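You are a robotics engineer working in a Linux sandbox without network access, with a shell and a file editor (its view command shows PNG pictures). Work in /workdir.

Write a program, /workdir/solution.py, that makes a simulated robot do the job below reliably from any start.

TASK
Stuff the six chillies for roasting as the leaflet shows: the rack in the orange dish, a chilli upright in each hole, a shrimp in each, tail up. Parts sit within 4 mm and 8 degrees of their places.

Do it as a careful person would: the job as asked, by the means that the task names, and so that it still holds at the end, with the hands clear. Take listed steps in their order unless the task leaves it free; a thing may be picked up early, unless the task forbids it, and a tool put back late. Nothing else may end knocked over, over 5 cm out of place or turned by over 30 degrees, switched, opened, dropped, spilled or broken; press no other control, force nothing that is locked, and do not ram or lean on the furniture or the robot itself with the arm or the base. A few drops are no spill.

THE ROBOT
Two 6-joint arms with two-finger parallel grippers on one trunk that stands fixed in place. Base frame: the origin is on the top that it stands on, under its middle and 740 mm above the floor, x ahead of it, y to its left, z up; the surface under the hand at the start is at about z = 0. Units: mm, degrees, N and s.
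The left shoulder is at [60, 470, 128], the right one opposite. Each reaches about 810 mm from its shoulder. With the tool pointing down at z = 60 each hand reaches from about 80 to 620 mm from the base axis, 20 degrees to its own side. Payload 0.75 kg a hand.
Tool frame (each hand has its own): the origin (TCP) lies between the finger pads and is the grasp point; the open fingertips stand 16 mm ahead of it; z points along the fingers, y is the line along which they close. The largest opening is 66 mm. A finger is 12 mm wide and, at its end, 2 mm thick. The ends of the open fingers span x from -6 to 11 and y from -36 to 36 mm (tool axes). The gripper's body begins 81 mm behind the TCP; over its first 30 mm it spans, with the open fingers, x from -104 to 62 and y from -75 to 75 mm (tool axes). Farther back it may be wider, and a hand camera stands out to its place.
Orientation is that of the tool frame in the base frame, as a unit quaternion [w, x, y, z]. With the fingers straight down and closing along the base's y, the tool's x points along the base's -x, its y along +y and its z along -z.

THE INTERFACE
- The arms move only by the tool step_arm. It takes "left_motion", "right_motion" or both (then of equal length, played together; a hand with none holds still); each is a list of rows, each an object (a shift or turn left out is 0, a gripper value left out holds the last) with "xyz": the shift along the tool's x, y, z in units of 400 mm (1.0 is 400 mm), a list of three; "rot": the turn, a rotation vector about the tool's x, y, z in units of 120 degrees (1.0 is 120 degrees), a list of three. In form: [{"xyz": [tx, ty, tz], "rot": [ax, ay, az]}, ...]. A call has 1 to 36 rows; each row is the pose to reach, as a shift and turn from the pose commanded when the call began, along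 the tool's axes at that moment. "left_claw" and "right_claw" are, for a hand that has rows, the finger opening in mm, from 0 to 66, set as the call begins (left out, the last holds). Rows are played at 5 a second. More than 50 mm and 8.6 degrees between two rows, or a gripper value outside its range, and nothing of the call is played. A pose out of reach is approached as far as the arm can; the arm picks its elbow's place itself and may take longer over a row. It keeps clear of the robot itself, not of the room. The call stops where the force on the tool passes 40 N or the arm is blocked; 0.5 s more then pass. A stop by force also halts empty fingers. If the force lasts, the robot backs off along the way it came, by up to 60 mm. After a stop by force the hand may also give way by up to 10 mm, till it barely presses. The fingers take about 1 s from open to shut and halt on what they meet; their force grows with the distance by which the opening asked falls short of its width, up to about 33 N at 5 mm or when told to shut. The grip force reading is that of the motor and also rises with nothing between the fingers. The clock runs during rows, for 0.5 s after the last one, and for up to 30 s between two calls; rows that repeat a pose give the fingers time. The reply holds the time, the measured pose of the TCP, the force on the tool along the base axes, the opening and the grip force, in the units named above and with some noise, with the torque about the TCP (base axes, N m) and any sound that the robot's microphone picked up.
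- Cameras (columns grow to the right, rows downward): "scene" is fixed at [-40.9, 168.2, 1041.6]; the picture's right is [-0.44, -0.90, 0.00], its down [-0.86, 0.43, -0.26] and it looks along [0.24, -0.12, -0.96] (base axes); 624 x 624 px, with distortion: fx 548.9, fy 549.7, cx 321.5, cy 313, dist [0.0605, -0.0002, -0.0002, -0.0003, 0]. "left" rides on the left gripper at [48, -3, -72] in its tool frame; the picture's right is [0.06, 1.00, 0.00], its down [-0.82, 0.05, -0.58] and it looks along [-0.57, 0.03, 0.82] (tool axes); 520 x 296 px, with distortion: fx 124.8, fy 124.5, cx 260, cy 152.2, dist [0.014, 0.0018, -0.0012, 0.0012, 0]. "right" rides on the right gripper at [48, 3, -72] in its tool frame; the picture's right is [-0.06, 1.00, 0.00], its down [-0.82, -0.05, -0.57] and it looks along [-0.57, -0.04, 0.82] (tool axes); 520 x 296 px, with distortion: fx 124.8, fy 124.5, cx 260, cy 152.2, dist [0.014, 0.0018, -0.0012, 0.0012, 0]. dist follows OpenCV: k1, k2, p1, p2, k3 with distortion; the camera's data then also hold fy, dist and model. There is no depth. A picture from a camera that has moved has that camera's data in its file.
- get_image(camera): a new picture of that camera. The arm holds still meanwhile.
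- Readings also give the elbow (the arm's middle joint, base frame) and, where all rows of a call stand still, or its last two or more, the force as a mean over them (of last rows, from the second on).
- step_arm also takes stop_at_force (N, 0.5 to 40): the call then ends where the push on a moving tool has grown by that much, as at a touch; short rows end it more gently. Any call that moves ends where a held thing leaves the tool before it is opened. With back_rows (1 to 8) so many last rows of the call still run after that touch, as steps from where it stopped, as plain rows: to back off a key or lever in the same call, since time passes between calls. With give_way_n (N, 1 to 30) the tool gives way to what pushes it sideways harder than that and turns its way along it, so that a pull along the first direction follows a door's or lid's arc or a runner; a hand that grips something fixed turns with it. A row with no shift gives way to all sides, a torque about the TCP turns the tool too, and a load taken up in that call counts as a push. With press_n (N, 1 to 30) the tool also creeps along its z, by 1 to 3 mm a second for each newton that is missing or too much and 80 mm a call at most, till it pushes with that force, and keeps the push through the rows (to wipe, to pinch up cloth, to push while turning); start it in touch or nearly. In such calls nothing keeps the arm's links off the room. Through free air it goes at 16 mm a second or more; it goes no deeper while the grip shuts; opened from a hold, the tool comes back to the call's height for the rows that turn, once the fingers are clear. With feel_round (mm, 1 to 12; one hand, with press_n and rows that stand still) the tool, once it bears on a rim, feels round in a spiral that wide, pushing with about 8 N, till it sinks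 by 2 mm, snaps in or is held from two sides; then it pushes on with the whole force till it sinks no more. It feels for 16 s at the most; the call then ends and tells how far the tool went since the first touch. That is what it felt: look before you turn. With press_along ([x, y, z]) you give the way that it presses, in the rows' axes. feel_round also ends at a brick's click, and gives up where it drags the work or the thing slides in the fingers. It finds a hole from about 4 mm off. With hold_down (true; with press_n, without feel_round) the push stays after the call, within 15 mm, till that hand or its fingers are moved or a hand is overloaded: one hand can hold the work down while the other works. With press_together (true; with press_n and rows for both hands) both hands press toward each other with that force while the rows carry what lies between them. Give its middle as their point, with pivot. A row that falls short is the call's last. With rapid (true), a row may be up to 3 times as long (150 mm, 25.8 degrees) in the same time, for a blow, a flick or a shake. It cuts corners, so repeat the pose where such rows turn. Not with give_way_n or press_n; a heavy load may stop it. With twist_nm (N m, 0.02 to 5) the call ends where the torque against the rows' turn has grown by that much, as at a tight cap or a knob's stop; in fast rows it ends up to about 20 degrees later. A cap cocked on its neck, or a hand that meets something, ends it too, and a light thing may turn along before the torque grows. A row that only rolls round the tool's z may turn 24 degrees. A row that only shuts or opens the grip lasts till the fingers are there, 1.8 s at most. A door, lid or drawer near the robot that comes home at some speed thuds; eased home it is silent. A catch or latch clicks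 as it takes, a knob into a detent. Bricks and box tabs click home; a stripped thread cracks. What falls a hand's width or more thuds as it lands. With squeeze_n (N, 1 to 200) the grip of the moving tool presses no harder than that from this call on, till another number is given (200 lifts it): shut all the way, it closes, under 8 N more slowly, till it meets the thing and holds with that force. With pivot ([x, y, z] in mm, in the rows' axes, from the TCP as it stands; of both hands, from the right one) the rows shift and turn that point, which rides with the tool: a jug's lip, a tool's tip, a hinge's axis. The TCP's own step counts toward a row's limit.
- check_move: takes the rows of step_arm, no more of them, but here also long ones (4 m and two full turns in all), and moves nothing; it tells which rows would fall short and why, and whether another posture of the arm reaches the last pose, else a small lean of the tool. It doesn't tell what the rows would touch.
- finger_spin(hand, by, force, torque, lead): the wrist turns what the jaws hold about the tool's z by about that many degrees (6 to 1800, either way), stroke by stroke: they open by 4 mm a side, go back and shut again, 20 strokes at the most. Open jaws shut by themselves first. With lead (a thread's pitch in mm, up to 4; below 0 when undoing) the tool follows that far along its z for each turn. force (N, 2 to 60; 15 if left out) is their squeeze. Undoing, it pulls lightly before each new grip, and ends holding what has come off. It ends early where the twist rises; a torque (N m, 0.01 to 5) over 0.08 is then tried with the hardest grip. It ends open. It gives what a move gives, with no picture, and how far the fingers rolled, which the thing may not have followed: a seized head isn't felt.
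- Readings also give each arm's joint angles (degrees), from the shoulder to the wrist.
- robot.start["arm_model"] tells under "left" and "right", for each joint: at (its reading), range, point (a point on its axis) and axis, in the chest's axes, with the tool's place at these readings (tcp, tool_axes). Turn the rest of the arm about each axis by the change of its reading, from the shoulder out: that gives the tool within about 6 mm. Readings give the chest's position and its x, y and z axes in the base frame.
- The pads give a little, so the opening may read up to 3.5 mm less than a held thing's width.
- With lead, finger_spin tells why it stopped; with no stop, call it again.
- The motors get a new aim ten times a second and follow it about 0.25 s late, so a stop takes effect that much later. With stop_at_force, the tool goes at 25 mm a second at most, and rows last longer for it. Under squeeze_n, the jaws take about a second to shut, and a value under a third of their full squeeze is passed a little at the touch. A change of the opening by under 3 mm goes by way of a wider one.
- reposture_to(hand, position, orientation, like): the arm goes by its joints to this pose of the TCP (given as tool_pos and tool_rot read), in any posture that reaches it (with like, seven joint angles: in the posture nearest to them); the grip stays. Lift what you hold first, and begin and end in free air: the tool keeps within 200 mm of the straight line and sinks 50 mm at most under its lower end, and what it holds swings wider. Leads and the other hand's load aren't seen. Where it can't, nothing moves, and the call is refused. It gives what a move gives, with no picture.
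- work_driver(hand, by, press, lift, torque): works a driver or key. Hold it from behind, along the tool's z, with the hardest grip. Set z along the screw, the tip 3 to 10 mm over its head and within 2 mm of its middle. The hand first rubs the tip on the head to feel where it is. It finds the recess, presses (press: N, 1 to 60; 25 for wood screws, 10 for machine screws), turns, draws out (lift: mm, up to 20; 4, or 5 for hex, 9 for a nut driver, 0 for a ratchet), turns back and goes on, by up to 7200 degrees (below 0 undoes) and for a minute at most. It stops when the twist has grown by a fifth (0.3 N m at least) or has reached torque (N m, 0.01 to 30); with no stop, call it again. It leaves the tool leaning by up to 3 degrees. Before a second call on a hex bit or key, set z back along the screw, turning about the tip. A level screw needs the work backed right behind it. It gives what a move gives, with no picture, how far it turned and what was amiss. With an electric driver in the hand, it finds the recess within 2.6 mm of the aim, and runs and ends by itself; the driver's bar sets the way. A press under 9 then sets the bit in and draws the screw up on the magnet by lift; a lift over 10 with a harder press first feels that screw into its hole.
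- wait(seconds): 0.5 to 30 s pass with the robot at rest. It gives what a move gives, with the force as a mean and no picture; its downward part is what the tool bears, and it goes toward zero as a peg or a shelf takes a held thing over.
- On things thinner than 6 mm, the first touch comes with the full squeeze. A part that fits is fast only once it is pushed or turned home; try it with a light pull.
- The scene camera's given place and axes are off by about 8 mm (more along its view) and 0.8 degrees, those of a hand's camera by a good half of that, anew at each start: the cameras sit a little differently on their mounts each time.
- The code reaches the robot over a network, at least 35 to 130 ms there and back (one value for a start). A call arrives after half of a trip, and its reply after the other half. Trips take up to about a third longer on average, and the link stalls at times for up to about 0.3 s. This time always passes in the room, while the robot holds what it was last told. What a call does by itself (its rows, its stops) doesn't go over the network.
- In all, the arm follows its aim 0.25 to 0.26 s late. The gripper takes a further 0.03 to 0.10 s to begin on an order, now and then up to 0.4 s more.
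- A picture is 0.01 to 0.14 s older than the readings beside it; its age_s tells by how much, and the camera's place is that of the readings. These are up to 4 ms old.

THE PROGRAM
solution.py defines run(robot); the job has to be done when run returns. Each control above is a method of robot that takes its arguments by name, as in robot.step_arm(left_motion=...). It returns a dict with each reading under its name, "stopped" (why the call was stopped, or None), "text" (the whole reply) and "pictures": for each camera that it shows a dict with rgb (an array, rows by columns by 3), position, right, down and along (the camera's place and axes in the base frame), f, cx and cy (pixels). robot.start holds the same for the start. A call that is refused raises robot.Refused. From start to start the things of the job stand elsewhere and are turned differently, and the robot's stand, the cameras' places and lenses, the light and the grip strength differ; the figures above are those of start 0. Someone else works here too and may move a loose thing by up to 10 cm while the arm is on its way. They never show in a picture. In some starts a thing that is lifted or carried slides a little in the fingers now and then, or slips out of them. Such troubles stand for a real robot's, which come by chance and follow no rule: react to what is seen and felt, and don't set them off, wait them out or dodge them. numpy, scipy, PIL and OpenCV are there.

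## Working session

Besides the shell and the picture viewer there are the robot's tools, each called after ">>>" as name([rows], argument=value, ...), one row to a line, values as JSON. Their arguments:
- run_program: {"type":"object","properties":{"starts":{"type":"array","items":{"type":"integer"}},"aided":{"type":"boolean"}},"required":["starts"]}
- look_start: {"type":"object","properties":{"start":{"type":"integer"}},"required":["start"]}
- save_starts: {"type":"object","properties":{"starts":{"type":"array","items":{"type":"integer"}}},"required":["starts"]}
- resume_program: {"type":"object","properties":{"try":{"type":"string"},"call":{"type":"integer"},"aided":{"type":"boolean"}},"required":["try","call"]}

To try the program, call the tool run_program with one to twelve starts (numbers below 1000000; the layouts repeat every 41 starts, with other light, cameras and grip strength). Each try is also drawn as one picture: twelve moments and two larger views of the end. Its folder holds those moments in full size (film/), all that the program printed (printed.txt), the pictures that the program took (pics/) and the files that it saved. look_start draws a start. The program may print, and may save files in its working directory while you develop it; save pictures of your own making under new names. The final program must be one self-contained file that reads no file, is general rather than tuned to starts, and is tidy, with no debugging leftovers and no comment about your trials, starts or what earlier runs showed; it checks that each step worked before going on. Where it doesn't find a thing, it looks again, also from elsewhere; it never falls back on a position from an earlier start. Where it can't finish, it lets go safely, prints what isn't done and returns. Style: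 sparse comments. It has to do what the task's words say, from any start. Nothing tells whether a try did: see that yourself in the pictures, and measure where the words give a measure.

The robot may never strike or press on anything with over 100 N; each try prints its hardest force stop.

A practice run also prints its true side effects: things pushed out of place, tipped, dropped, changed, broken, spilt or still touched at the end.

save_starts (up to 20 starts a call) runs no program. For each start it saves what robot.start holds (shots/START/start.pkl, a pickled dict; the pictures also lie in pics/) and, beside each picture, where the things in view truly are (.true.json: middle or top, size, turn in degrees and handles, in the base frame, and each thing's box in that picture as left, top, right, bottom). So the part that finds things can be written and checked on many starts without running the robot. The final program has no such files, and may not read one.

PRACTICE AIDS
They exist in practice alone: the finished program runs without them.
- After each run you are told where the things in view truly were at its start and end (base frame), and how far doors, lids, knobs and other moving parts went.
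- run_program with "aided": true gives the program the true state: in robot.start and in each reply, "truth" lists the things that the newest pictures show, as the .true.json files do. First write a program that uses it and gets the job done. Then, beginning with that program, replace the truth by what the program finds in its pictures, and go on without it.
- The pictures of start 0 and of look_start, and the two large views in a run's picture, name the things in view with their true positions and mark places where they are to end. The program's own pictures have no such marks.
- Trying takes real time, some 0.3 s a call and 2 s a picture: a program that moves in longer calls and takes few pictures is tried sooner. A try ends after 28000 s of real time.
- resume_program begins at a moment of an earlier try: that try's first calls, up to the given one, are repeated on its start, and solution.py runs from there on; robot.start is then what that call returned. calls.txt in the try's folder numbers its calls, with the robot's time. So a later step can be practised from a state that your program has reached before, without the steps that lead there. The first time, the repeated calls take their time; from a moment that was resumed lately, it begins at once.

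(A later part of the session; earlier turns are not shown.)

```bash
cd /workdir; sed -n 255,430p /tmp/src_036/job.py
```

```text
                self.nudge_rack()
            elif all(part.hole is None for part in self.parts):
                arm = self.holder() or self.lift_rack()
                self.bring_rack(arm)
                self.lower_rack(arm)
            else:
                break
        raise Setback("the rack isn't seen to sit in the middle of the dish")

    # Planning for chillies and shrimps

    def seat(self, hole):
        return self.world.spot("rack") @ CHILLI.seat(hole)

    def berth(self, food, hole, spin=0.0):
        """Where a part is to be let down to."""
        if food is CHILLI:
            return self.seat(hole) @ about([0, 0, WAIST], [0, -LEAN, 0]) @ pose(rot([0, 0, spin]))
        return self.standing(CHILLI, hole).T @ pose(rot([0, 0, spin]), [0, 0, food.level])

    def perch(self, hole, spin=0.0):
        """A shrimp's pose just over its chilli's floor; with the head a little outward it comes to lean less."""
        return self.berth(SHRIMP, hole, spin) @ pose(rot([0, 2, 0]), [2.2, 0, 1.2])

    def clasp(self, column, turn, lean, mouths, gap):
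        """The tool's pose and opening with a fingertip in each of two facing mouths, this far from their inner rims."""
        far, near = (apply(self.seat(hole), [x - BORE + gap, y, LENGTH - 5.5]) for hole, (x, y) in zip((column, column + 3), mouths))
        return tool_at(tool_axes(bearing(far - near) + turn, lean), (far + near) / 2, 0), np.linalg.norm(far - near)

    def stops(self, arm, room, food, hole, grip, hold, drops):
        """The turns about the upright with which a part can be let into a hole; a shrimp's right turn is much preferred."""
        for spin in range(0, 360, 10) if hold is not food.top else [0]:
            T, cost = self.berth(food, hole, spin), 0
            if food is SHRIMP and spin:
                cost = 25 if room.gaps(placed(T @ pose(rot([0, 10, 0])), food.balls[-4:])).min() > 3 else np.inf
            above = ease(arm, room, [raised(T, HOVER) @ grip], hold.release) - cost
            for drop in drops if above > -np.inf else []:
                P = raised(T, drop) @ grip
                yield Stop(above + ease(arm, room, [P, backed(P, 35)], hold.release) - drop + drops[0], hole, spin, drop)

    def best_stop(self, arm, room, food, hole, grip, hold, drops):
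        """Where to stand a part first: a shrimp may be moved on from another chilli of the row."""
        stop = max([Stop(-np.inf, hole, 0, 0), *self.stops(arm, room, food, hole, grip, hold, drops)])
        if food is SHRIMP and hold is not food.top and stop.score < -45:
            for other in range(6):
                if other != hole and other // 3 == hole // 3 and self.is_open(food, other):
                    stop = max([stop, *(s._replace(score=min(s.score, -30) - 15) for s in self.stops(arm, room, food, other, grip, hold, drops))])
        return stop

    def fetches(self, food, T, around, hole, ends):
        """The ways to take a part that lies at T to a hole; `ends` remembers how each would end."""
        for arm, hold in product(self.arms, food.sides):
            for key, grip in side_grips(hold, T, hold.leans).items():
                case = (arm, hold, key, T[2, 1] > 0)
                if ends.get(case, 0) == -np.inf:
                    continue
                score = ease(arm, around, [T @ grip, raised(T, HOVER) @ grip], hold.opening)
                if score > -np.inf:
                    if case not in ends:
                        ends[case] = self.best_stop(arm, self.room_for(), food, hole, grip, hold, hold.drops[:2]).score
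                    yield Plan(score + ends[case] - hold.cost - abs(key[2] - 33) / 4 - 4 * (arm in self.parked), arm, None, grip, hold)

    def plan_fetch(self, food, hole):
        """The best part to fetch; failing that, one to lift with a steeper hand and lay down better."""
        plans, ends, hold = [], {}, food.sides[0]
        for part in self.lying(food):
            around = self.room_for(part)
            urge = 200 * (self.ground(*part.centre[:2])[0] == "rack")
            plans += [plan._replace(score=plan.score + urge, part=part) for plan in self.fetches(food, part.T, around, hole, ends)]
            for arm, (key, grip) in product(self.arms, side_grips(hold, part.T, (0, 10, 20, 30)).items()):
                score = ease(arm, around, [part.T @ grip, raised(part.T, HOVER) @ grip], hold.opening)
                plans.append(Plan(score + urge - 80 - key[2] / 3 - np.linalg.norm(part.centre - arm.chain.shoulder) / 50, arm, part, grip, hold))
        return best(plans, f"pick up a {food.name}")

    def plan_rest(self, arm, hole):
        """A free spot on the board from which the held part can be fetched."""
        part, board = arm.held, self.world.spot(arm.held.kind.board)
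        food, room, grip = part.kind, self.room_for(), inv(part.local)
        options, ends = [], {}
        for x, y, yaw, rest in product(range(-80, 81, 40), range(-80, 81, 40), range(0, 360, 30), range(len(food.rests))):
            T = food.lying(*apply(board, [x, y, 0])[:2], yaw, rest, BOARD)
            if (T @ grip)[2, 2] < -0.5 and room.gaps(placed(raised(T, 12), food.balls)).min() > 8:
                options.append((ease(arm, room, [raised(T, 2) @ grip, raised(T, HOVER) @ grip], part.hold.opening), len(options), T))
        plans = []
        for score, _, T in sorted(options, reverse=True)[:150]:
            if score > -np.inf:
                onward = max((plan.score for plan in self.fetches(food, T, room, hole, ends)), default=-np.inf)
                plans.append(Plan(score + max(onward, -200) - gap(T, part.T)[1] / 30, arm, part, grip, T))
        return best(plans, f"lay the {food.name} down").how

    def plan_regrip(self, part, ways):
        """How to grip a standing part from above for one of these ways, each with its cost and the poses that it takes."""
        room, hold, plans = self.room_for(part), part.kind.top, []
        for arm, (lean, grip) in product(self.arms, top_grips(hold)):
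            start = ease(arm, room, [part.T @ grip, raised(part.T, HOVER) @ grip], hold.opening) - abs(lean) / 3 - 4 * (arm in self.parked) - 3 * (grip[0, 0] > 0)
            for cost, way, poses in ways if start > -np.inf else []:
                plans.append(Plan(start + ease(arm, room, [T @ grip for T in poses], hold.release) - cost, arm, part, grip, way))
        return best(plans, f"grip the {part.kind.name} from above")

    def turns(self, part):
        """The ways to turn a standing shrimp's tail outward, or at a cost halfway, while its head stays in the chilli."""
        hole, spin = part.hole, self.spin(part)
        others = self.room_for(part, self.standing(CHILLI, hole))
        for start, lift in product((spin, spin - 360 * np.sign(spin)), (5, 16, 28)):
            for end in (0, spin / 2) if start == spin and abs(spin) > 40 else (0,):
                poses = [raised(self.berth(SHRIMP, hole, s), lift) for s in np.linspace(start, end, int(abs(start - end) / 8) + 2)]
                free = min(others.gaps(placed(T, SHRIMP.balls[3:])).min() for T in poses)
                if free > 1:
                    yield lift / 3 + abs(start) / 30 + 2 * max(7 - free, 0) + 60 * bool(end), (poses, end), [part.T, *poses, self.perch(hole, end)]

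    # Handling chillies and shrimps

    def fetch(self, food, hole):
        self.search(food)
        if not self.lying(food):
            self.recall(food)
            raise Setback(f"no {food.name} is left to fetch")
        _, arm, part, grip, hold = self.plan_fetch(food, hole)
        known = self.count(food)

        def refresh(view):
            self.review(view, food, part)
            if part not in self.parts or self.count(food) < known:
                raise Setback(f"a {food.name} isn't where it was")

        self.close_on(arm, part, grip, hold, refresh)
        self.reach(arm, raised(arm.T, HOVER), 16)
        self.measure_held(self.look(arm))

    def lay_down(self, arm, hole):
        part, T = arm.held, self.plan_rest(arm, hole)
        self.travel(arm, arm.solve(raised(T, HOVER) @ inv(part.local), 1.0))
        self.measure_held(self.look(arm))
        self.reach(arm, raised(T, 20) @ inv(part.local), within=2.0)
        self.reach(arm, raised(T, 2) @ inv(part.local), 6, 1.5)
        self.let_go(arm, part.kind.board).put(T)
        self.withdraw(arm, 20)

    def deliver(self, arm, hole):
        """Stand the held part in the rack, or lay it down where this grip won't do."""
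        part = arm.held
        self.confirm(arm, "rack")
        stop = self.best_stop(arm, self.room_for(), part.kind, hole, inv(part.local), part.hold, part.hold.drops)
        if stop.score == -np.inf or not self.stand(arm, *stop[1:]):
            self.lay_down(arm, hole)

    def stand(self, arm, hole, spin, drop):
        """Let the held part down into its place, unless it has slid. False if it can't be seen how it sits."""
        part, before = arm.held, arm.held.local

        def tool(height):
            return raised(self.berth(part.kind, hole, spin), height) @ inv(part.local)

        if not self.study_held(arm, [tool(HOVER + rise) for rise in (6, 36, 66)]) and part.hold is not part.kind.top:
            return False
        if gap(arm.T, tool(HOVER + 6))[0] > 12:
            self.travel(arm, arm.solve(tool(HOVER + 6), 1.0))
            self.look(arm)
        if "rack" not in self.doubted and gap(before, part.local)[0] < 5:
            for height, step, within in ((HOVER, 12, 1.5), (drop + 14, 8, 1.2), (drop, 5, 1.2)):
                self.reach(arm, tool(height), step, within, part.local[:3, 3])
            self.release(arm, hole, spin)
        return True

    def place(self, part, hole, spin=0.0):
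        """Note a part as standing in a hole, till a look tells better."""
        part.put(self.berth(part.kind, hole, spin * (part.kind is SHRIMP)), self.carrier("rack"))
        part.hole = hole
        self.unchecked.add(hole)

    def release(self, arm, hole, spin=0.0):
        self.place(self.let_go(arm, "rack"), hole, spin)
        self.world.loosen("rack", 0.6, 0.3)
        self.withdraw(arm)

    def lose(self, arm):
```

```bash
cd /workdir; diff /tmp/src_036/job.py src/job.py | grep -v '^<' | head -190; for f in arm bench food kin plan room shapes vision world; do cmp /tmp/src_036/$f.py src/$f.py; done
```

```text
6,9c6,7
---
> # The weight of a shrimp's tail leans it on the rim and slowly tips the chilli outward, so chillies start LEAN degrees inward.
> LEAN = 5.0
275,282c273,284
---
>     def nest(self, hole, spin=0.0):
>         """A shrimp's pose in a chilli that leans as it should."""
>         return self.berth(CHILLI, hole, spin) @ pose(None, [0, 0, SHRIMP.level])
> 
>     def tipping(self, hole, point):
>         """The pose of a lifted shrimp that passes through this point of the mouth's plane."""
>         head = np.array([-0.5, 0, SHRIMP.level + 5])
>         return self.seat(hole) @ pose(rot(np.degrees(np.cross(UP, unit([*point, LENGTH] - head)))), head)
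> 
>     def perch(self, hole):
>         """A shrimp's pose just over its chilli's floor. With the head a little outward, the rim stops its lean sooner."""
>         return self.seat(hole) @ pose(rot([0, -1.5, 0]), [2.3, 0, SHRIMP.level + 1.2])
360c362
---
>                 poses = [raised(self.nest(hole, s), lift) for s in np.linspace(start, end, int(abs(start - end) / 8) + 2)]
361a364
>                 last = [] if end else [self.tipping(hole, [-9, 0])]
363c366
---
>                     yield lift / 3 + abs(start) / 30 + 2 * max(7 - free, 0) + 60 * bool(end), (poses, end), [part.T, *poses, *last, self.nest(hole, end)]
463,507c466,482
---
>     def sight_mouth(self, arm, hole):
>         mouth = find_mouth(self.look(arm), self.seat(hole))
>         if mouth is not None:
>             self.lean_chilli(hole, mouth)
>         return mouth
> 
>     def tip_chilli(self, arm, hole):
>         """Push a chilli's mouth inward with the back of its lifted shrimp."""
>         local = arm.held.local
>         self.reach(arm, raised(self.nest(hole), 5) @ inv(local), 3, 1.5, local[:3, 3])
>         self.reach(arm, self.tipping(hole, [-7.6, 0]) @ inv(local), 2, free=False)
>         for _ in range(3):
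>             mouth = self.sight_mouth(arm, hole)
>             if mouth is None or mouth[0] < -2.8:
>                 return
>             shift = [max(0.5 * (-4.4 - mouth[0]), -1.2), np.clip(-0.4 * mouth[1], -0.8, 0.8)]
>             self.check(arm, arm.creep(self.seat(hole)[:3, :2] @ shift, apply(local, [0, 0, 33])))
510c485
---
>         """Turn a shrimp's tail outward, tip its chilli inward, and stand the shrimp on its head."""
519,521c494,497
---
>         if not spin:
>             self.tip_chilli(arm, hole)
>         T = raised(self.nest(hole, spin), 1.5) if spin else self.perch(hole)
>         self.reach(arm, T @ pose(None, [-0.7, 0, 2.5]) @ grip, 3, 1.0, head)
615c591
---
>     def posture(self, part):
617c593
---
>         local = inv(part.kind.seat(part.hole)) @ part.local
620,621c596,597
---
>     def is_crooked(self, part, slack=0.0):
>         turn, shift = self.posture(part)
624,631c600,601
---
>         off, askew = gap(self.berth(SHRIMP, part.hole), part.T)
>         return max(np.linalg.norm(turn), askew) > 7 + slack or max(off, abs(shift[1])) > 3.6 + slack
657c627
---
>         """Act on what the last audit found."""
661,662c631,633
---
>         # The rows take turns, so that their pushes on the rack cancel.
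>         for hole in (0, 5, 2, 3, 1, 4):
>             if len(self.contents(hole)) == 2 and self.is_crooked(self.standing(SHRIMP, hole), slack):
666,670d636
675,678c641,642
---
>             if part is None or self.is_crooked(part, slack):
>                 yield f"the {food.name} of hole {hole + 1} is " + ("missing" if part is None else "crooked")
734,736c698,699
---
>         for turn in range(11):
>             centred = self.persist(self.seat_rack, 2.4 if turn else 1.5, tries=2)
738,739c701,702
---
>             left = list(self.faults(min(0.15 * turn, 0.8))) + ["the rack isn't seen to be centred"] * (not centred) + ["the holes aren't all checked"] * (not checked)
>             if not left or turn == 10:
741c704,705
---
>             # What is near the limit now would be past it by the next audit.
>             self.set_right(-0.5 if turn else -2.0)
```

```bash
cd /workdir; cat src/arm.py; cat dev/hooks.py
```

```text
# -------------------------------------------------------------------- arms

ROW_MM, ROW_DEG = 42.0, 7.5
SHOULDER_NM = 11.5  # near this load the shoulder lifts only slowly


class Lag:
    """How far each joint rests from its command: sag and friction, learnt on the way."""

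    def __init__(self):
        self.gain = np.array([[0, 0, 0.15, 0], [0, -0.13, 0.25, 0.08], [0, -0.13, 0.22, 0.07],
                              [0, -0.7, 0.15, 0], [0, -0.5, 0.18, 0], [0, 0, 0.22, 0]], float)
        spread = np.array([[0.2, 0, 0.08, 0], [0.3, 0.05, 0.15, 0.03], [0.3, 0.05, 0.15, 0.03],
                           [0.3, 0.4, 0.08, 0], [0.3, 0.4, 0.08, 0], [0.3, 0, 0.1, 0]])
        self.cov = np.array([np.diag(s ** 2) for s in spread])

    @staticmethod
    def terms(load, way):
        return np.stack([np.ones(6), load, way, way * np.abs(load)], 1)

    def predict(self, load, way):
        return (self.terms(load, way) * self.gain).sum(1)

    def learn(self, load, way, seen, moved):
        f = self.terms(load, way)
        self.cov[:, 0, 0] += 0.04 ** 2
        stuck = (seen - self.predict(load, way)) * way > 0
        for j in np.flatnonzero(moved | stuck):
            k = self.cov[j] @ f[j] / (f[j] @ self.cov[j] @ f[j] + 0.15 ** 2)
            self.gain[j] += k * np.clip(seen[j] - f[j] @ self.gain[j], -0.8, 0.8)
            self.cov[j] -= np.outer(k, f[j] @ self.cov[j])


MOUNTS = {"left": pose(rot([-28.08, -26.41, 83.61]), [47.5, -2.85, -71.05]),
          "right": pose(rot([-26.85, -28.52, 90.22]), [47.45, 2.75, -71.75])}

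# What the readings don't know: joint zeros, the foot's place and tilt, flex, the camera's seat.
ZEROS, FOOT, TILT, FLEX, SEAT = slice(0, 6), slice(6, 9), slice(9, 11), slice(11, 15), slice(15, 21)
ERROR_SPREAD = np.array([1.5, 1, 1, 4, 1.5, 3.5, 3, 3, 1.2, 0.4, 0.4, 0.04, 0.06, 0.35, 0.35, 0.3, 0.3, 0.3, 3, 3, 6])


def twist(x):
    return pose(rot(x[:3]), x[3:6])


def turn_columns(C, ways, points):
    """The camera's motion, in its own axes, per degree of turn about these lines."""
    return np.vstack([(ways @ C[:3, :3]).T, np.radians(np.cross(ways, C[:3, 3] - points) @ C[:3, :3]).T])


def shift_columns(C):
    return np.vstack([np.zeros((3, 3)), C[:3, :3].T])


class Arm:
    """Joint angles are the motors' readings; poses are true ones, as far as `error` is known."""

    def __init__(self, robot, side):
        self.robot, self.side, self.chain = robot, side, Chain(side)
        self.error = np.zeros(21)
        self.lag = Lag()
        self.held, self.load = None, 0.0
        self.take(robot.start)
        self.forget_command()

    def take(self, reply):
        side = self.side
        self.reply = reply
        read = pose(Rotation.from_quat(np.roll(reply[side + "_tool_rot"], -1)).as_matrix(), reply[side + "_tool_pos"])
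        self.q = self.chain.nearest(read, np.delete(reply[side + "_joint angles"], 2))
        self.opening, self.squeeze = reply[side + "_opening"], reply[side + "_finger_force"]
        self.force = np.array(reply[side + "_force"])

    def forget_command(self):
        self.way = np.zeros(6)
        self.command = self.chain.forward(self.q + self.lag.predict(self.chain.weight(self.q, self.load), self.way))

    def foot(self, error):
        R, ground = rot(np.r_[error[TILT], 0]), self.chain.shoulder * [1, 1, 0]
        return pose(R, ground + error[FOOT] - R @ ground)

    def bent(self, q, error):
        return q + error[ZEROS] + np.r_[0, error[FLEX], 0] * self.chain.weight(q)

    def tool(self, q, error=None):
        error = self.error if error is None else error
        return self.foot(error) @ self.chain.forward(self.bent(q, error))

    @property
    def T(self):
        return self.tool(self.q)

    @property
    def mount(self):
        return MOUNTS[self.side] @ twist(self.error[SEAT])

    def camera(self, q, error):
        """The camera's pose, and how it moves with each entry of `error`."""
        C = self.tool(q, error) @ MOUNTS[self.side] @ twist(error[SEAT])
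        F = self.foot(error)
        ways, points = self.chain.axes(self.bent(q, error))
        joints = turn_columns(C, ways @ F[:3, :3].T, apply(F, points))
        tilt = turn_columns(C, np.eye(3)[:2], self.chain.shoulder * [1, 1, 0])
        return C, np.hstack([joints, shift_columns(C), tilt, (joints * self.chain.weight(q))[:, 1:5], np.eye(6)])

    def solve(self, T, margin=6.0):
        """Readings that give this pose, with the wrist bent the usual way; None if there are none."""
        q = self.chain.solve(inv(self.foot(self.error)) @ T)
        if q is None:
            return None
        q = 2 * q - self.bent(q, self.error)
        return q if np.all(q > LIMITS[:, 0] + margin) and np.all(q < LIMITS[:, 1] - margin) else None

    def play(self, poses, **options):
        rows = []
        for P in poses:
            D = inv(self.command) @ P
            rows.append({"xyz": (D[:3, 3] / 400).tolist(), "rot": (rotvec(D[:3, :3]) / 120).tolist()})
        self.take(self.robot.step_arm(**{self.side + "_motion": rows}, **options))
        self.command = poses[-1]
        if self.reply["stopped"]:
            self.forget_command()
        return not self.reply["stopped"]

    def follow(self, path, free=True, rest=1, **options):
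        """Go through these joint angles, leading each joint by its lag. False if the arm was stopped."""
        begin, last, way = self.q, self.q, self.way
        before, poses = self.chain.nearest(self.command, self.q), []
        for q in path:
            going = np.abs(q - last) > 0.06
            way, last = np.where(going, np.sign(q - last), way), np.where(going, q, last)
            aim = q + self.lag.predict(self.chain.weight(q, self.load), way)
            if len(path) == 1 and np.abs(q - begin).max() < 2:
                onward = np.where(way == self.way, before + 1.2 * (q - begin), aim)
                aim = np.where(going, onward, before)
            poses += self.rows_between(before, aim)
            before = aim
        poses += poses[-1:] * rest
        for i in range(0, len(poses), 36):
            if not self.play(poses[i:i + 36], **options):
                return False
        self.way = way
        if free:
            self.lag.learn(self.chain.weight(self.q, self.load), way, before - self.q, (self.q - begin) * way > 0.1)
        return True

    def rows_between(self, a, b):
        lift = (a[1] - b[1]) / max(0.7, 3 * (SHOULDER_NM - self.chain.weight(a, self.load)[1]))
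        n = max(1, int(np.ceil(max(np.abs(b - a).max() / 9, lift))))
        while True:
            poses = [self.chain.forward(a + (b - a) * i / n) for i in range(n + 1)]
            worst = np.max([np.divide(gap(A, B), (ROW_MM, ROW_DEG)) for A, B in zip(poses, poses[1:])])
            if worst <= 1:
                return poses[1:]
            n = max(n + 1, int(n * worst))

    def line(self, T, step=15.0, start=None):
        """Joint angles along a straight line to T; None if a part of it is out of reach."""
        start = self.T if start is None else start
        mm, deg = gap(start, T)
        n = int(max(1, np.ceil(mm / step), np.ceil(deg / 6)))
        path = [self.solve(blend(start, T, (i + 1) / n), 1.0) for i in range(n)]
        return None if any(q is None for q in path) else path

    def adjust(self, move, point, first_joint, weights=1.0, **options):
        """Shift a point of the tool and turn the tool a little, by the joints from this one on."""
        ways, points = self.chain.axes(self.q)
        J = np.vstack([np.radians(np.cross(ways, apply(self.T, point) - points)).T, ways.T]) * (np.arange(6) >= first_joint)
        weighted = J.T * weights
        return self.follow([self.q + np.linalg.solve(weighted @ J + 0.05 * np.eye(6), weighted @ move)], **options)

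    def creep(self, shift, point):
        """A small level shift by the wrist, which sticks least."""
        return self.adjust(np.r_[shift, 0, 0, 0], point, 3, [1, 1, 0, 0.2, 0.2, 1], free=False)

    def settle(self, T, within=1.5, point=(0, 0, 0)):
        """Close in on a pose, judged at a point of the tool."""
        for slack in (1, 1.1, 1.3, 1.6, 2):
            miss = np.r_[apply(T, point) - apply(self.T, point), rotvec(T[:3, :3] @ self.T[:3, :3].T)]
            mm, deg = np.linalg.norm(miss.reshape(2, 3), axis=1)
            rough = abs(miss[2]) > slack * max(within, 1.3) or deg > slack * 1.5
            if not rough and np.linalg.norm(miss[:2]) < slack * within or mm > 2.5 and self.force @ unit(miss[:3]) < -12:
                break
            coarse = mm > 4 or deg > 1.5
            if not (self.adjust(miss, point, 0 if coarse else 2) if rough or coarse else self.creep(miss[:3], point)):
                return False
        return True

    def grip(self, opening, squeeze=200, rows=4):
        self.play([self.command] * rows, squeeze_n=squeeze, **{self.side + "_claw": opening})
        return self.opening

# ---- dev hooks
import pickle, time, traceback
np.set_printoptions(precision=1, suppress=True, linewidth=220)
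LIMIT=1000; LOG=[]; TR=[]; STATE={'truth':None,'t':0,'depth':0}
TN={'dish':'roasting dish','rack':'chilli rack','chilli board':'chilli board','shrimp board':'shrimp board'}
def note(*a):
    TR.append(f"{len(LOG)-1:4d} {STATE['t']:5.0f}s "+' '*STATE['depth']+' '.join(str(x) for x in a))
def strip(d):
    d=dict(d)
    if d.get('pictures'): d['pictures']={k:{a:b for a,b in p.items() if a!='rgb'} for k,p in d['pictures'].items()}
    return d
class Rec:
    def __init__(s,r): s.r=r; s.start=r.start; s.Refused=r.Refused; LOG.append(('start',None,strip(r.start)))
    def __getattr__(s,n):
        def f(**k):
            if len(LOG)>LIMIT: raise RuntimeError('call limit')
            try: d=getattr(s.r,n)(**k)
            except s.Refused as e:
                LOG.append((n,k,{'refused':str(e)})); note('REFUSED',n,e); raise
            LOG.append((n,k,strip(d))); STATE['t']=d.get('t',STATE['t'])
            if n=='get_image': STATE['truth']=d.get('truth')
            if d.get('stopped'): note('STOPPED',d['stopped'])
            for line in d['text'].split('\n'):
                if any(w in line for w in('sound','heard','thud','short','click')) and n!='check_move': note('TEXT',line[:200])
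            return d
        return f
def show(x):
    if isinstance(x,Arm): return x.side
    if isinstance(x,Part): return f'<{x.kind.name} {x.hole} {(x.kind.centre(x.T) if isinstance(x.kind,Food) else x.T[:3,3])}>'
    if isinstance(x,(Food,Rack)): return x.name
    if isinstance(x,Plan): return f'Plan({x.score:.0f},{show(x.arm)},{show(x.part)}'+(',wall' if getattr(x.how,'aside',0) else '')+')'
    if isinstance(x,Fit): return f'Fit(n{x.count},q{x.quality:.2f})'
    if isinstance(x,(bool,int,str,type(None),np.bool_)): return str(x)
    if isinstance(x,float): return f'{x:.2f}'
    if isinstance(x,np.ndarray): return str(x) if x.ndim==1 else f'@{x[:3,3]}'
    return '_'
def traced(cls,name,before=True,after=None):
    if not hasattr(cls,name): return
    f=getattr(cls,name)
    def g(self,*a,**k):
        if before: note(name,*[show(x) for x in a])
        STATE['depth']+=1; t0=time.process_time()
        try: r=f(self,*a,**k)
        except Setback as e:
            note('SETBACK in',name,e); raise
        finally: STATE['depth']-=1
        if after: after(self,r,time.process_time()-t0,*a)
        return r
    setattr(cls,name,g)
def true_centre(part): return apply(part.T,(0,0,36) if part.kind is CHILLI else (18,0,32))
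def versus(part):
    if part.kind is RACK: ts=[t for t in STATE['truth'] or [] if t['name']==TN['rack']]; c=apply(part.T,[0,0,35])
    else: ts=[t for t in STATE['truth'] or [] if part.kind.name in t['name'] and t['name'][0] in 'hw']; c=true_centre(part)
    if not ts: return f'{c}'
    t=min(ts,key=lambda t:np.linalg.norm(c-t['centre']))
    return f"{c} err {c-t['centre']} tilt {angle(part.T[:3,2],UP):.1f}/{t['tilt']} yaw {bearing(part.T[:3,0]):.0f}/{t['yaw']}"
SNAPS={}
def carrier_name(J,p):
    c=p.carrier
    for a in J.arms:
        if a.held is p: return a.side
    return c.args[0] if isinstance(c,partial) else None
def hold_index(p): return None if p.hold is None else -1 if p.hold is p.kind.top else p.kind.sides.index(p.hold)
def state_of(J):
    W=J.world
    return dict(x=W.x.copy(),P=W.P.copy(),stance=dict(W.stance),fallen=J.fallen,known=set(W.known),leaflet=J.leaflet.copy(),charted=J.charted,seated=J.seated,doubted=set(J.doubted),
        arms=[(a.q.copy(),a.opening,a in J.parked,a.command.copy(),a.way.copy(),a.lag.gain.copy(),a.lag.cov.copy(),a.load) for a in J.arms],
        parts=[('tab' if p.kind is TAB else p.kind.name,p.hole,p.local.copy(),carrier_name(J,p),hold_index(p)) for p in J.parts],truth=STATE['truth'],
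        done=[(p.kind.name,p.hole) for p in J.kept if p in J.parts],drift=J.drift.copy(),unchecked=set(J.unchecked))
def load_state(J,s):
    W=J.world; W.keep(s['x'].copy(),s['P'].astype(float)); W.stance=dict(s['stance']) if 'stance' in s else {n:pose(None,[0,0,h]) for n,h in s['height'].items()}; J.fallen=s.get('fallen',False); W.known=set(s['known'])
    J.leaflet,J.charted,J.seated,J.doubted,J.unchecked=s['leaflet'],s['charted'],s['seated'],set(s['doubted']),set(s['unchecked'])
    K={'tab':TAB,'rack':RACK,'chilli':CHILLI,'shrimp':SHRIMP}; J.drift=s.get('drift',pose())
    for a,(q,o,p,c,w,g,cov,load) in zip(J.arms,s['arms']):
        a.q,a.opening,a.command,a.way,a.lag.gain,a.lag.cov,a.load=q,o,c,w,g.copy(),cov.copy(),load
        if p: J.parked.add(a)
    for kn,hole,local,car,hi in s['parts']:
        arm=next((a for a in J.arms if a.side==car),None)
        p=Part(K[kn],(lambda a=arm:a.T) if arm else J.carrier(car),pose()); p.local=local; p.hole=hole; J.parts.append(p)
        p.hold=None if hi is None else p.kind.top if hi==-1 else p.kind.sides[hi]
        if arm: arm.held=p
        if (kn,hole) in s['done']: J.kept.add(p)
    J.truth=s['truth']
def snap(J,view):
    s=state_of(J); s['P']=s['P'].astype('f4'); s['view']=(view.arm.side,view.q.copy(),view.C.copy(),set(view.shown)); SNAPS[len(LOG)-1]=s
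MARKS={}
def after_look(J,view,dt,arm):
    snap(J,view)
    o=[]
    for n in sorted(view.shown):
        t=[t for t in STATE['truth'] or [] if t['name']==TN[n]]; x=J.world.x[SPOTS[n]]
        o.append(n[:2]+(str(np.r_[x[:2]-t[0]['centre'][:2],wrap(x[2]-t[0]['yaw'],180)]) if t else ''))
    note('look',arm.side,arm.T[:3,3],*o,'DOUBT' if J.doubted else '',*J.doubted,f'{dt:.1f}s')

def truth_of(J,hole,T=None):
    T=T or STATE['truth']
    if not T: return ''
    r=[t for t in T if t['name']=='chilli rack']
    if r: STATE['rack']=r[0]
    rack=STATE['rack']; a=np.radians(rack['yaw']); X=np.array([np.cos(a),np.sin(a)]); X*=np.sign(-X[1]); Y=np.array([-X[1],X[0]])
    s=1 if hole<3 else -1; H=np.array(rack['centre'][:2])+HOLES[hole][0]*X+HOLES[hole][1]*Y; o=''
    for t in T:
        c=np.array(t['centre'])
        if t['name'][0]=='h' and np.linalg.norm(c[:2]-H)<12: o+=f" C t{t['tilt']} z{c[2]:.0f}"
    for t in T:
        c=np.array(t['centre']); w=np.radians(t['yaw'])
        if t['name'][0]=='w' and np.linalg.norm(c[:2]-20*np.array([np.cos(w),np.sin(w)])-H)<20:
            spin=(t['yaw']-np.degrees(np.arctan2(*(s*Y)[::-1]))+180)%360-180
            o+=f" | S t{t['tilt']} spin{spin:.0f} out{(c[:2]-H)@Y*s-18:.1f} sd{(c[:2]-H)@X:.1f} z{c[2]:.0f}"
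    return o

def brief(s):
    import re
    m=re.search(r'C t(\d+) z(\d+) \| S t(\d+) spin(\S+) out(\S+) sd(\S+) z(\d+)',s)
    if not m: return s
    c,_,t,sp,o,sd,z=map(float,m.groups())
    return f"{c:.0f}/{t:.0f}/{sp:.0f} {o:.1f},{sd:.0f},{z-70:.0f}"+' X'*bool(np.hypot(t,sp)>8)
def est(J,hole):
    c,s=J.standing(CHILLI,hole),J.standing(SHRIMP,hole)
    if c is None: return 'empty'
    o=f"C{J.posture(c)[0][:2]}"
    if s: R=inv(c.T)@s.T; o+=f" S{J.posture(s)[0]} c{J.posture(s)[1]} r{rotvec(R[:3,:3])[1]:.1f} h{R[:3,3]-[0,0,33.9]}"
    return o
def rk():
    T=STATE['truth'] or []; r,d=[next((t for t in T if t['name']==n),None) for n in('chilli rack','roasting dish')]
    return f"R{r['centre'][0]-d['centre'][0]:.0f},{r['centre'][1]-d['centre'][1]:.0f},{(r['yaw']-d['yaw']+90)%180-90:.0f}" if r and d else 'R?'
def hook():
    def marked(name):
        f=getattr(Job,name)
        def g(J,*a):
            MARKS[len(LOG)-1]=state_of(J); return f(J,*a)
        setattr(Job,name,g)
    for n in 'fetch inspect nestle straighten seat_rack'.split(): marked(n)
    for n in 'survey locate search lift_rack bring_rack lower_rack seat_rack fetch lay_down deliver stand inspect regrip straighten nudge_rack nestle release lift_out fill recover close_on withdraw lose set_down set_right audit peer confirm'.split(): traced(Job,n)
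    traced(Job,'look',False,after_look)
    traced(Job,'admit',False,lambda J,r,dt,v,n: r and note('admit',n,J.world.x[SPOTS[n]],f'{dt:.1f}s'))
    for n in 'plan_rack plan_fetch plan_regrip plan_rest'.split(): traced(Job,n,False,lambda J,r,dt,*a,n=n:note(n,show(r),f'{dt:.1f}s'))
    0 and traced(Job,'is_crooked',False,lambda J,r,dt,p,*a:p.kind is SHRIMP and note('crooked',p.hole,p.kind.name,r,*J.posture(p)))
    traced(Job,'best_stop',False,lambda J,r,dt,*a: J.holder() and note('best_stop',r))
    global fit
    real_fit=fit
    def fit(outline,guess,*a,**k):
        r=real_fit(outline,guess,*a,**k); STATE.setdefault('fits',[]).append(f'n{r.count},q{r.quality:.2f},{gap(r.T,guess)[0]:.0f}mm,{gap(r.T,guess)[1]:.0f}d'); return r
    def fits(): return ' '.join(STATE.pop('fits',[]))
    traced(Job,'measure_held',False,lambda J,r,dt,*v: note('held',r,versus(v[0].arm.held),fits()))
    traced(Job,'review',False,lambda J,r,dt,v,food,*a: note('review',food.name,J.count(food),*([versus(a[0])] if a and a[0] is not None else []),fits(),f'{dt:.1f}s'))
    def mis(J,r,dt):
        T=STATE['truth'] or []; a,b=[next((t['centre'][:2] for t in T if t['name']==TN[n]),[np.nan]*2) for n in('rack','dish')]
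        note('misfit',show(float(r)),J.world.x[SPOTS['rack']]-J.world.x[SPOTS['dish']],'true',np.subtract(a,b),fits()); note('#misfit',show(float(r)),rk())
    traced(Job,'rack_misfit',False,mis)
    def insp(J,r,dt,hole):
        note('fits',fits()); note('#insp',hole,rk(),truth_of(J,hole),'||',est(J,hole))
        for food in(CHILLI,SHRIMP):
            p=J.standing(food,hole)
            if p: note('stands',food.name,versus(p),'posture',*J.posture(p))
    traced(Job,'inspect',False,insp)
    def now(J,hole): return brief(truth_of(J,hole,LOG[-1][2].get('truth')))
    traced(Job,'sight_mouth',False,lambda J,r,dt,arm,hole: note('#tip',hole,rk(),now(J,hole),'||',r))
    def after(J,r,dt):
        note('#left',r)
        for k in range(5):
            note('#wait',rk(),' | '.join(f'{now(J,h):19s}' for h in range(6))); J.robot.wait(seconds=20)
    traced(Job,'work',False,after)
    traced(Job,'release',False,lambda J,r,dt,arm,hole,*a: note('#rel',hole,rk(),now(J,hole)))
    def aud(J,r,dt):
        note('#aud ',rk(),' | '.join(f'{now(J,h):19s}' for h in range(6)),f'{dt:.0f}s')
        def e(h):
            if len(J.contents(h))<2: return '-'
            c,s=J.contents(h); (sw,ow,sp),sh=J.posture(s)
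            return f"{-J.posture(c)[0][1]:.0f}/{ow:.0f}/{sp:.0f} {sh[0]:.1f},{sh[1]*(-1 if h<3 else 1):.0f},{sh[2]:.0f} r{gap(J.berth(SHRIMP,h),s.T)[1]:.0f}".replace('-0 ','0 ')+'*'*bool(J.is_crooked(s))
        note('#est ',' '*len(rk()),' | '.join(f'{e(h):19s}' for h in range(6)))
    traced(Job,'audit',False,aud)
    traced(Job,'reach',False,lambda J,r,dt,arm,T,*a: note('reach',T[:3,3],'miss',r,'F',np.array(arm.reply[arm.side+'_force']),'o',arm.opening))
    traced(Job,'travel',False,lambda J,r,dt,arm,q: note('travel',arm.side,q.round(),f'{dt:.1f}s'))
    traced(Arm,'grip',False,lambda A,r,dt,*a: note('grip',*a,'->',r))
hook()
real_run=run
def run(robot):
    try: real_run(Rec(robot))
    except Exception: print(traceback.format_exc()[-400:]); note(traceback.format_exc())
    finally:
        pickle.dump(LOG,open('log.pkl','wb')); pickle.dump(SNAPS,open('snaps.pkl','wb')); pickle.dump(MARKS,open('marks.pkl','wb')); open('trace.txt','w').write('\n'.join(TR)+'\n')
        print('calls',len(LOG),'t',STATE['t'])
```

```bash
cd /workdir; sed -n 430,458p /tmp/src_036/job.py; cat src/food.py; cat dev/lean.py; grep -n "sight_mouths\|draw_together\|plan_clasp" runs/036_start44/solution.py | tail -5
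```

```text
    def lose(self, arm):
        """What slips out over an empty hole may have gone into it."""
        part, T = arm.held, arm.held.T
        super().lose(arm)
        for hole in range(6) if isinstance(part.kind, Food) else []:
            if self.is_open(part.kind, hole):
                local = inv(self.berth(part.kind, hole)) @ T
                if np.linalg.norm(local[:2, 3]) < 18:
                    self.place(part, hole, bearing(local[:3, 0]))
                    self.parts.append(part)

    def regrip(self, part, ways):
        plan = self.plan_regrip(part, ways)
        self.unchecked.update({part.hole} - {None})
        if part.kind is SHRIMP:
            # The fingers aim to right a leaning shrimp a little: an error toward its lean would push the rack.
            aside = apply(inv(part.T) @ self.seat(part.hole), [0, 0, 85])[1]
            part.put(part.T @ pose(rot([np.clip(-0.4 * aside, -3.5, 3.5), 0, 0])))
        self.close_on(plan.arm, part, plan.grip, part.kind.top, self.see_rack)
        return plan.arm, plan.how

    def straighten(self, hole):
        part, T = self.standing(CHILLI, hole), self.berth(CHILLI, hole)
        arm, _ = self.regrip(part, [(0, None, [raised(T, 4)])])
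        grip, tip = inv(part.local), part.local[:3, 3]
        self.reach(arm, raised(part.T, 4) @ grip)
        self.reach(arm, raised(T, 4) @ grip, 3, 0.8, tip)
        self.reach(arm, raised(T, 0.3) @ grip, 2, 0.8, tip, free=False)
        self.release(arm, hole)


# ------------------------------------------------------------------- parts

FLOOR = 4.0


@dataclass(eq=False)
class Hold:
    """A way to grip: where on the part, and how far in from the fingertips."""
    frame: np.ndarray
    depth: float
    opening: float
    width: tuple
    release: float
    squeeze: float
    drops: tuple
    leans: tuple
    aside: float = 0.0
    cost: float = 0.0


class Rack:
    name, colour, tone, mass = "rack", None, "glow", 0.35
    top = Hold(pose(None, [0, 0, DECK]), 12, 48, (22, 36), 42, 200, (0,), range(-30, 31, 5))
    balls = np.array([[x, y, z, 4] for x in np.linspace(-90, 90, 7) for y in (-55, 0, 55) for z in (4, 38)], float)

    @staticmethod
    def outline(eye):
        return EDGES["rack"], np.zeros(len(EDGES["rack"]), bool)


class Tab:
    """An end of the rack, by which it can be slid with the chillies in it."""
    name, mass, balls = "rack", 0.0, np.array([[0.0, 0, 60, 1]])
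    top = Hold(pose(None, [0, 0, 58]), 5, 54, (34, 46), 52, 15, (0,), range(-30, 31, 10))


class Handle:
    """The nearer of the dish's two handles: all that shows well of it once the rack is in."""
    colour, tone = "orange", "redness"

    @staticmethod
    def outline(eye):
        return HANDLE * [np.sign(eye[0]), np.sign(eye[0]), 1], np.ones(len(HANDLE), bool)


class Food:
    mass = 0.02

    def __init__(self):
        self.balls, self.outline, self.board = self.shape.balls, self.shape.outline, self.name + " board"

    def seat(self, hole):
        """Its place in the rack's frame, with its x pointing outward."""
        x, y, _ = HOLES[hole]
        return flat_pose(x, y, 90 * np.sign(y), self.level)

    def lying(self, x, y, yaw, rest, ground):
        turn, height = self.rests[rest]
        R = rot([0, 0, yaw]) @ rot(turn)
        return pose(R, [x, y, ground + height] - R @ self.middle)

    def centre(self, T):
        return apply(T, self.middle)

    def guesses(self, view, ground, cell=2.0):
        """Where such things seem to lie, as (score, x, y, yaw, rest), best first."""
        found, (x, y) = [], stencil_grid(56, cell)
        low, high = view.C[:2, 3] - 300, view.C[:2, 3] + 300
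        for rest in range(len(self.rests)):
            T = self.lying(0, 0, 0, rest, 0)
            centres = apply(T, self.shape.centres)
            out = np.hypot(x[..., None] - centres[:, 0], y[..., None] - centres[:, 1]) - self.shape.radii
            stencils = self.stencils(out.min(axis=2) < 0, np.abs(out.min(axis=2) - 6) < 4, out.argmin(axis=2))
            edges = self.outline(apply(inv(T), 400 * UP))[0] @ T[:3, :3].T + [T[:3, 3], [0, 0, 0]]
            hits = view.scan(stencils, edges, ground + self.rests[rest][1], cell, range(0, 360, 10), low, high, 30)
            found += [(*hit, rest) for hit in hits if hit[0] > 0.3]
        return sorted(found, reverse=True)[:12]


class Chilli(Food):
    """Its frame has the tip for its origin and z toward the mouth."""
    name, shape, colour, tone, bar, standing_bar = "chilli", Pod(), "yellow", "glow", 0.62, 0.55
    middle, rests, level, turns = (0, 0, 44), [([0, 81, 0], 14.3)], 0.0, (0, 180)
    sides = (Hold(pose(None, [0, 0, 60]), 7, 52, (27, 38), 43, 15, (3,), range(20, 46, 5)),
             Hold(pose(None, [0, 0, 68]), 3, 18, (1, 10), 14, 15, (3,), (45, 50, 55), aside=13, cost=40))
    top = Hold(pose(None, [0, 0, 62]), 5, 46, (27, 38), 43, 12, (1.5,), range(-30, 31, 10))

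    @staticmethod
    def stencils(inside, outside, ring):
        return {"yellow": balanced(inside, outside)}


class Shrimp(Food):
    """Its frame has the head's end for its origin, z along the straight part and x toward the tail."""
    name, shape, colour, tone, bar, standing_bar = "shrimp", Curl(), None, "flush", 0.7, 0.63
    middle, rests, level, turns = (18, 0, 32), [([-92, 0, 0], 8.3), ([92, 0, 0], 8.3)], 33.9, (0,)
    sides = (Hold(pose(rot([0, 6, 0]), [0, 0, 37]), 3, 36, (10, 21), 28, 12, (9, 12, 15, 18, 21), range(25, 46, 5)),)
    top = Hold(pose(None, [5, 0, 50]), 6, 32, (9, 21), 30, 15, (2,), range(-30, 31, 10))

    @staticmethod
    def stencils(inside, outside, ring):
        body, tail = inside & (ring <= 25), inside & (ring > 25)
        return {"flesh": balanced(body, outside, 0.65), "red": balanced(tail, body, 0.35)}


RACK, TAB, CHILLI, SHRIMP = Rack(), Tab(), Chilli(), Shrimp()


class Part:
    """Its pose is kept against what carries it: a board, the rack, a hand or the top itself."""

    def __init__(self, kind, carrier, T):
        self.kind, self.hole, self.hold = kind, None, None
        self.put(T, carrier)

    def put(self, T, carrier=None):
        self.carrier = carrier or self.carrier
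        self.local = inv(self.carrier()) @ T

    @property
    def T(self):
        return self.carrier() @ self.local

    @property
    def centre(self):
        return self.kind.centre(self.T)
import sys,re,glob,os
exec(open('/workdir/dev/snap.py').read())
h=open('/workdir/dev/hooks.py').read(); STATE={'truth':None}
exec(h[h.index('def truth_of'):h.index('def est(')])
def audits(n):
    L,S,F=loaded(n); tr=open(rundir(n)+'/trace.txt').read().split('\n')
    for l in tr:
        if re.match(r' *\d+ +\d+s +audit',l):
            k=int(l.split()[0]); ks=[j for j in sorted(S) if j>k][:4]
            if len(ks)==4 and ks[-1]-k<12: yield ks
def truth(n,k,hh):
    m=re.search(r'C t(\d+) z(\d+) \| S t(\d+) spin(\S+) out(\S+) sd(\S+) z(\d+)',truth_of(None,hh,loaded(n)[0][k][2]['truth']))
    return None if not m else np.array(list(map(float,m.groups())))
def refit(J,part,views,zs,it=3,ls=4,lift=0.6,level=20):
    chilli=J.standing(CHILLI,part.hole); room=J.room(views[0].arm,[part,chilli]); T=part.T; seat=J.seat(part.hole)
    def hides(eye,pts): return room.hides(eye,pts)|walled_in(*(apply(inv(chilli.T),p) for p in (eye,pts)))
    for i in range(it):
        if zs<1.5: T=raised(T,SHRIMP.level+lift-(inv(seat)@T)[2,3])
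        f=fit(SHRIMP,T,T@pose(None,[0,0,level]),1.5*np.array([3.5,ls,6,1.5,1.5,zs]),[(v,hides) for v in views],False); T=f.T
    return T,f.quality
if __name__=='__main__':
  rows=[]
  for n in sys.argv[2:]:
    for ks in list(audits(n))[1:4]:
        J,v=restore(n,ks[-1]); views=[view_at(J,n,k) for k in ks]
        for hh in range(6):
            t=truth(n,ks[-1],hh)
            if t is None or len(J.contents(hh))<2: continue
            c,s=J.contents(hh); J.update_standing(c,views); J.update_standing(s,views); r=[hh,*t,*J.mouth(hh)] if hasattr(J,'mouth') else [hh,*t,*apply(inv(J.seat(hh))@c.T,[0,0,72])[:2]]
            for T in [s.T]+[refit(J,s,views,*a)[0] for a in ((2,4,8),(0.2,3,8),(0.5,3,8,0.6,35))]:
                l=inv(J.seat(hh))@T; r+=[*rotvec(l[:3,:3]),*(SHRIMP.centre(l)-[18,0,65.9]),*(l[:3,3]-[0,0,33.9])]
            rows.append(r)
  np.save(sys.argv[1],np.array(rows))
2180:        self.sight_mouths(arm, hole)
2330:                self.persist(self.draw_together, column, tries=2)
2573:    traced(Job,'sight_mouths',False,mouth)
2574:    traced(Job,'draw_together',True,lambda J,r,dt,c: note('#drawn',c,rk(),' | '.join(f'{now(J,h):19s}' for h in range(6))))
2575:    traced(Job,'plan_clasp',False,lambda J,r,dt,c: note('#plan',r.arm.side,r.how,f'{r.score:.0f} {dt:.1f}s'))
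```

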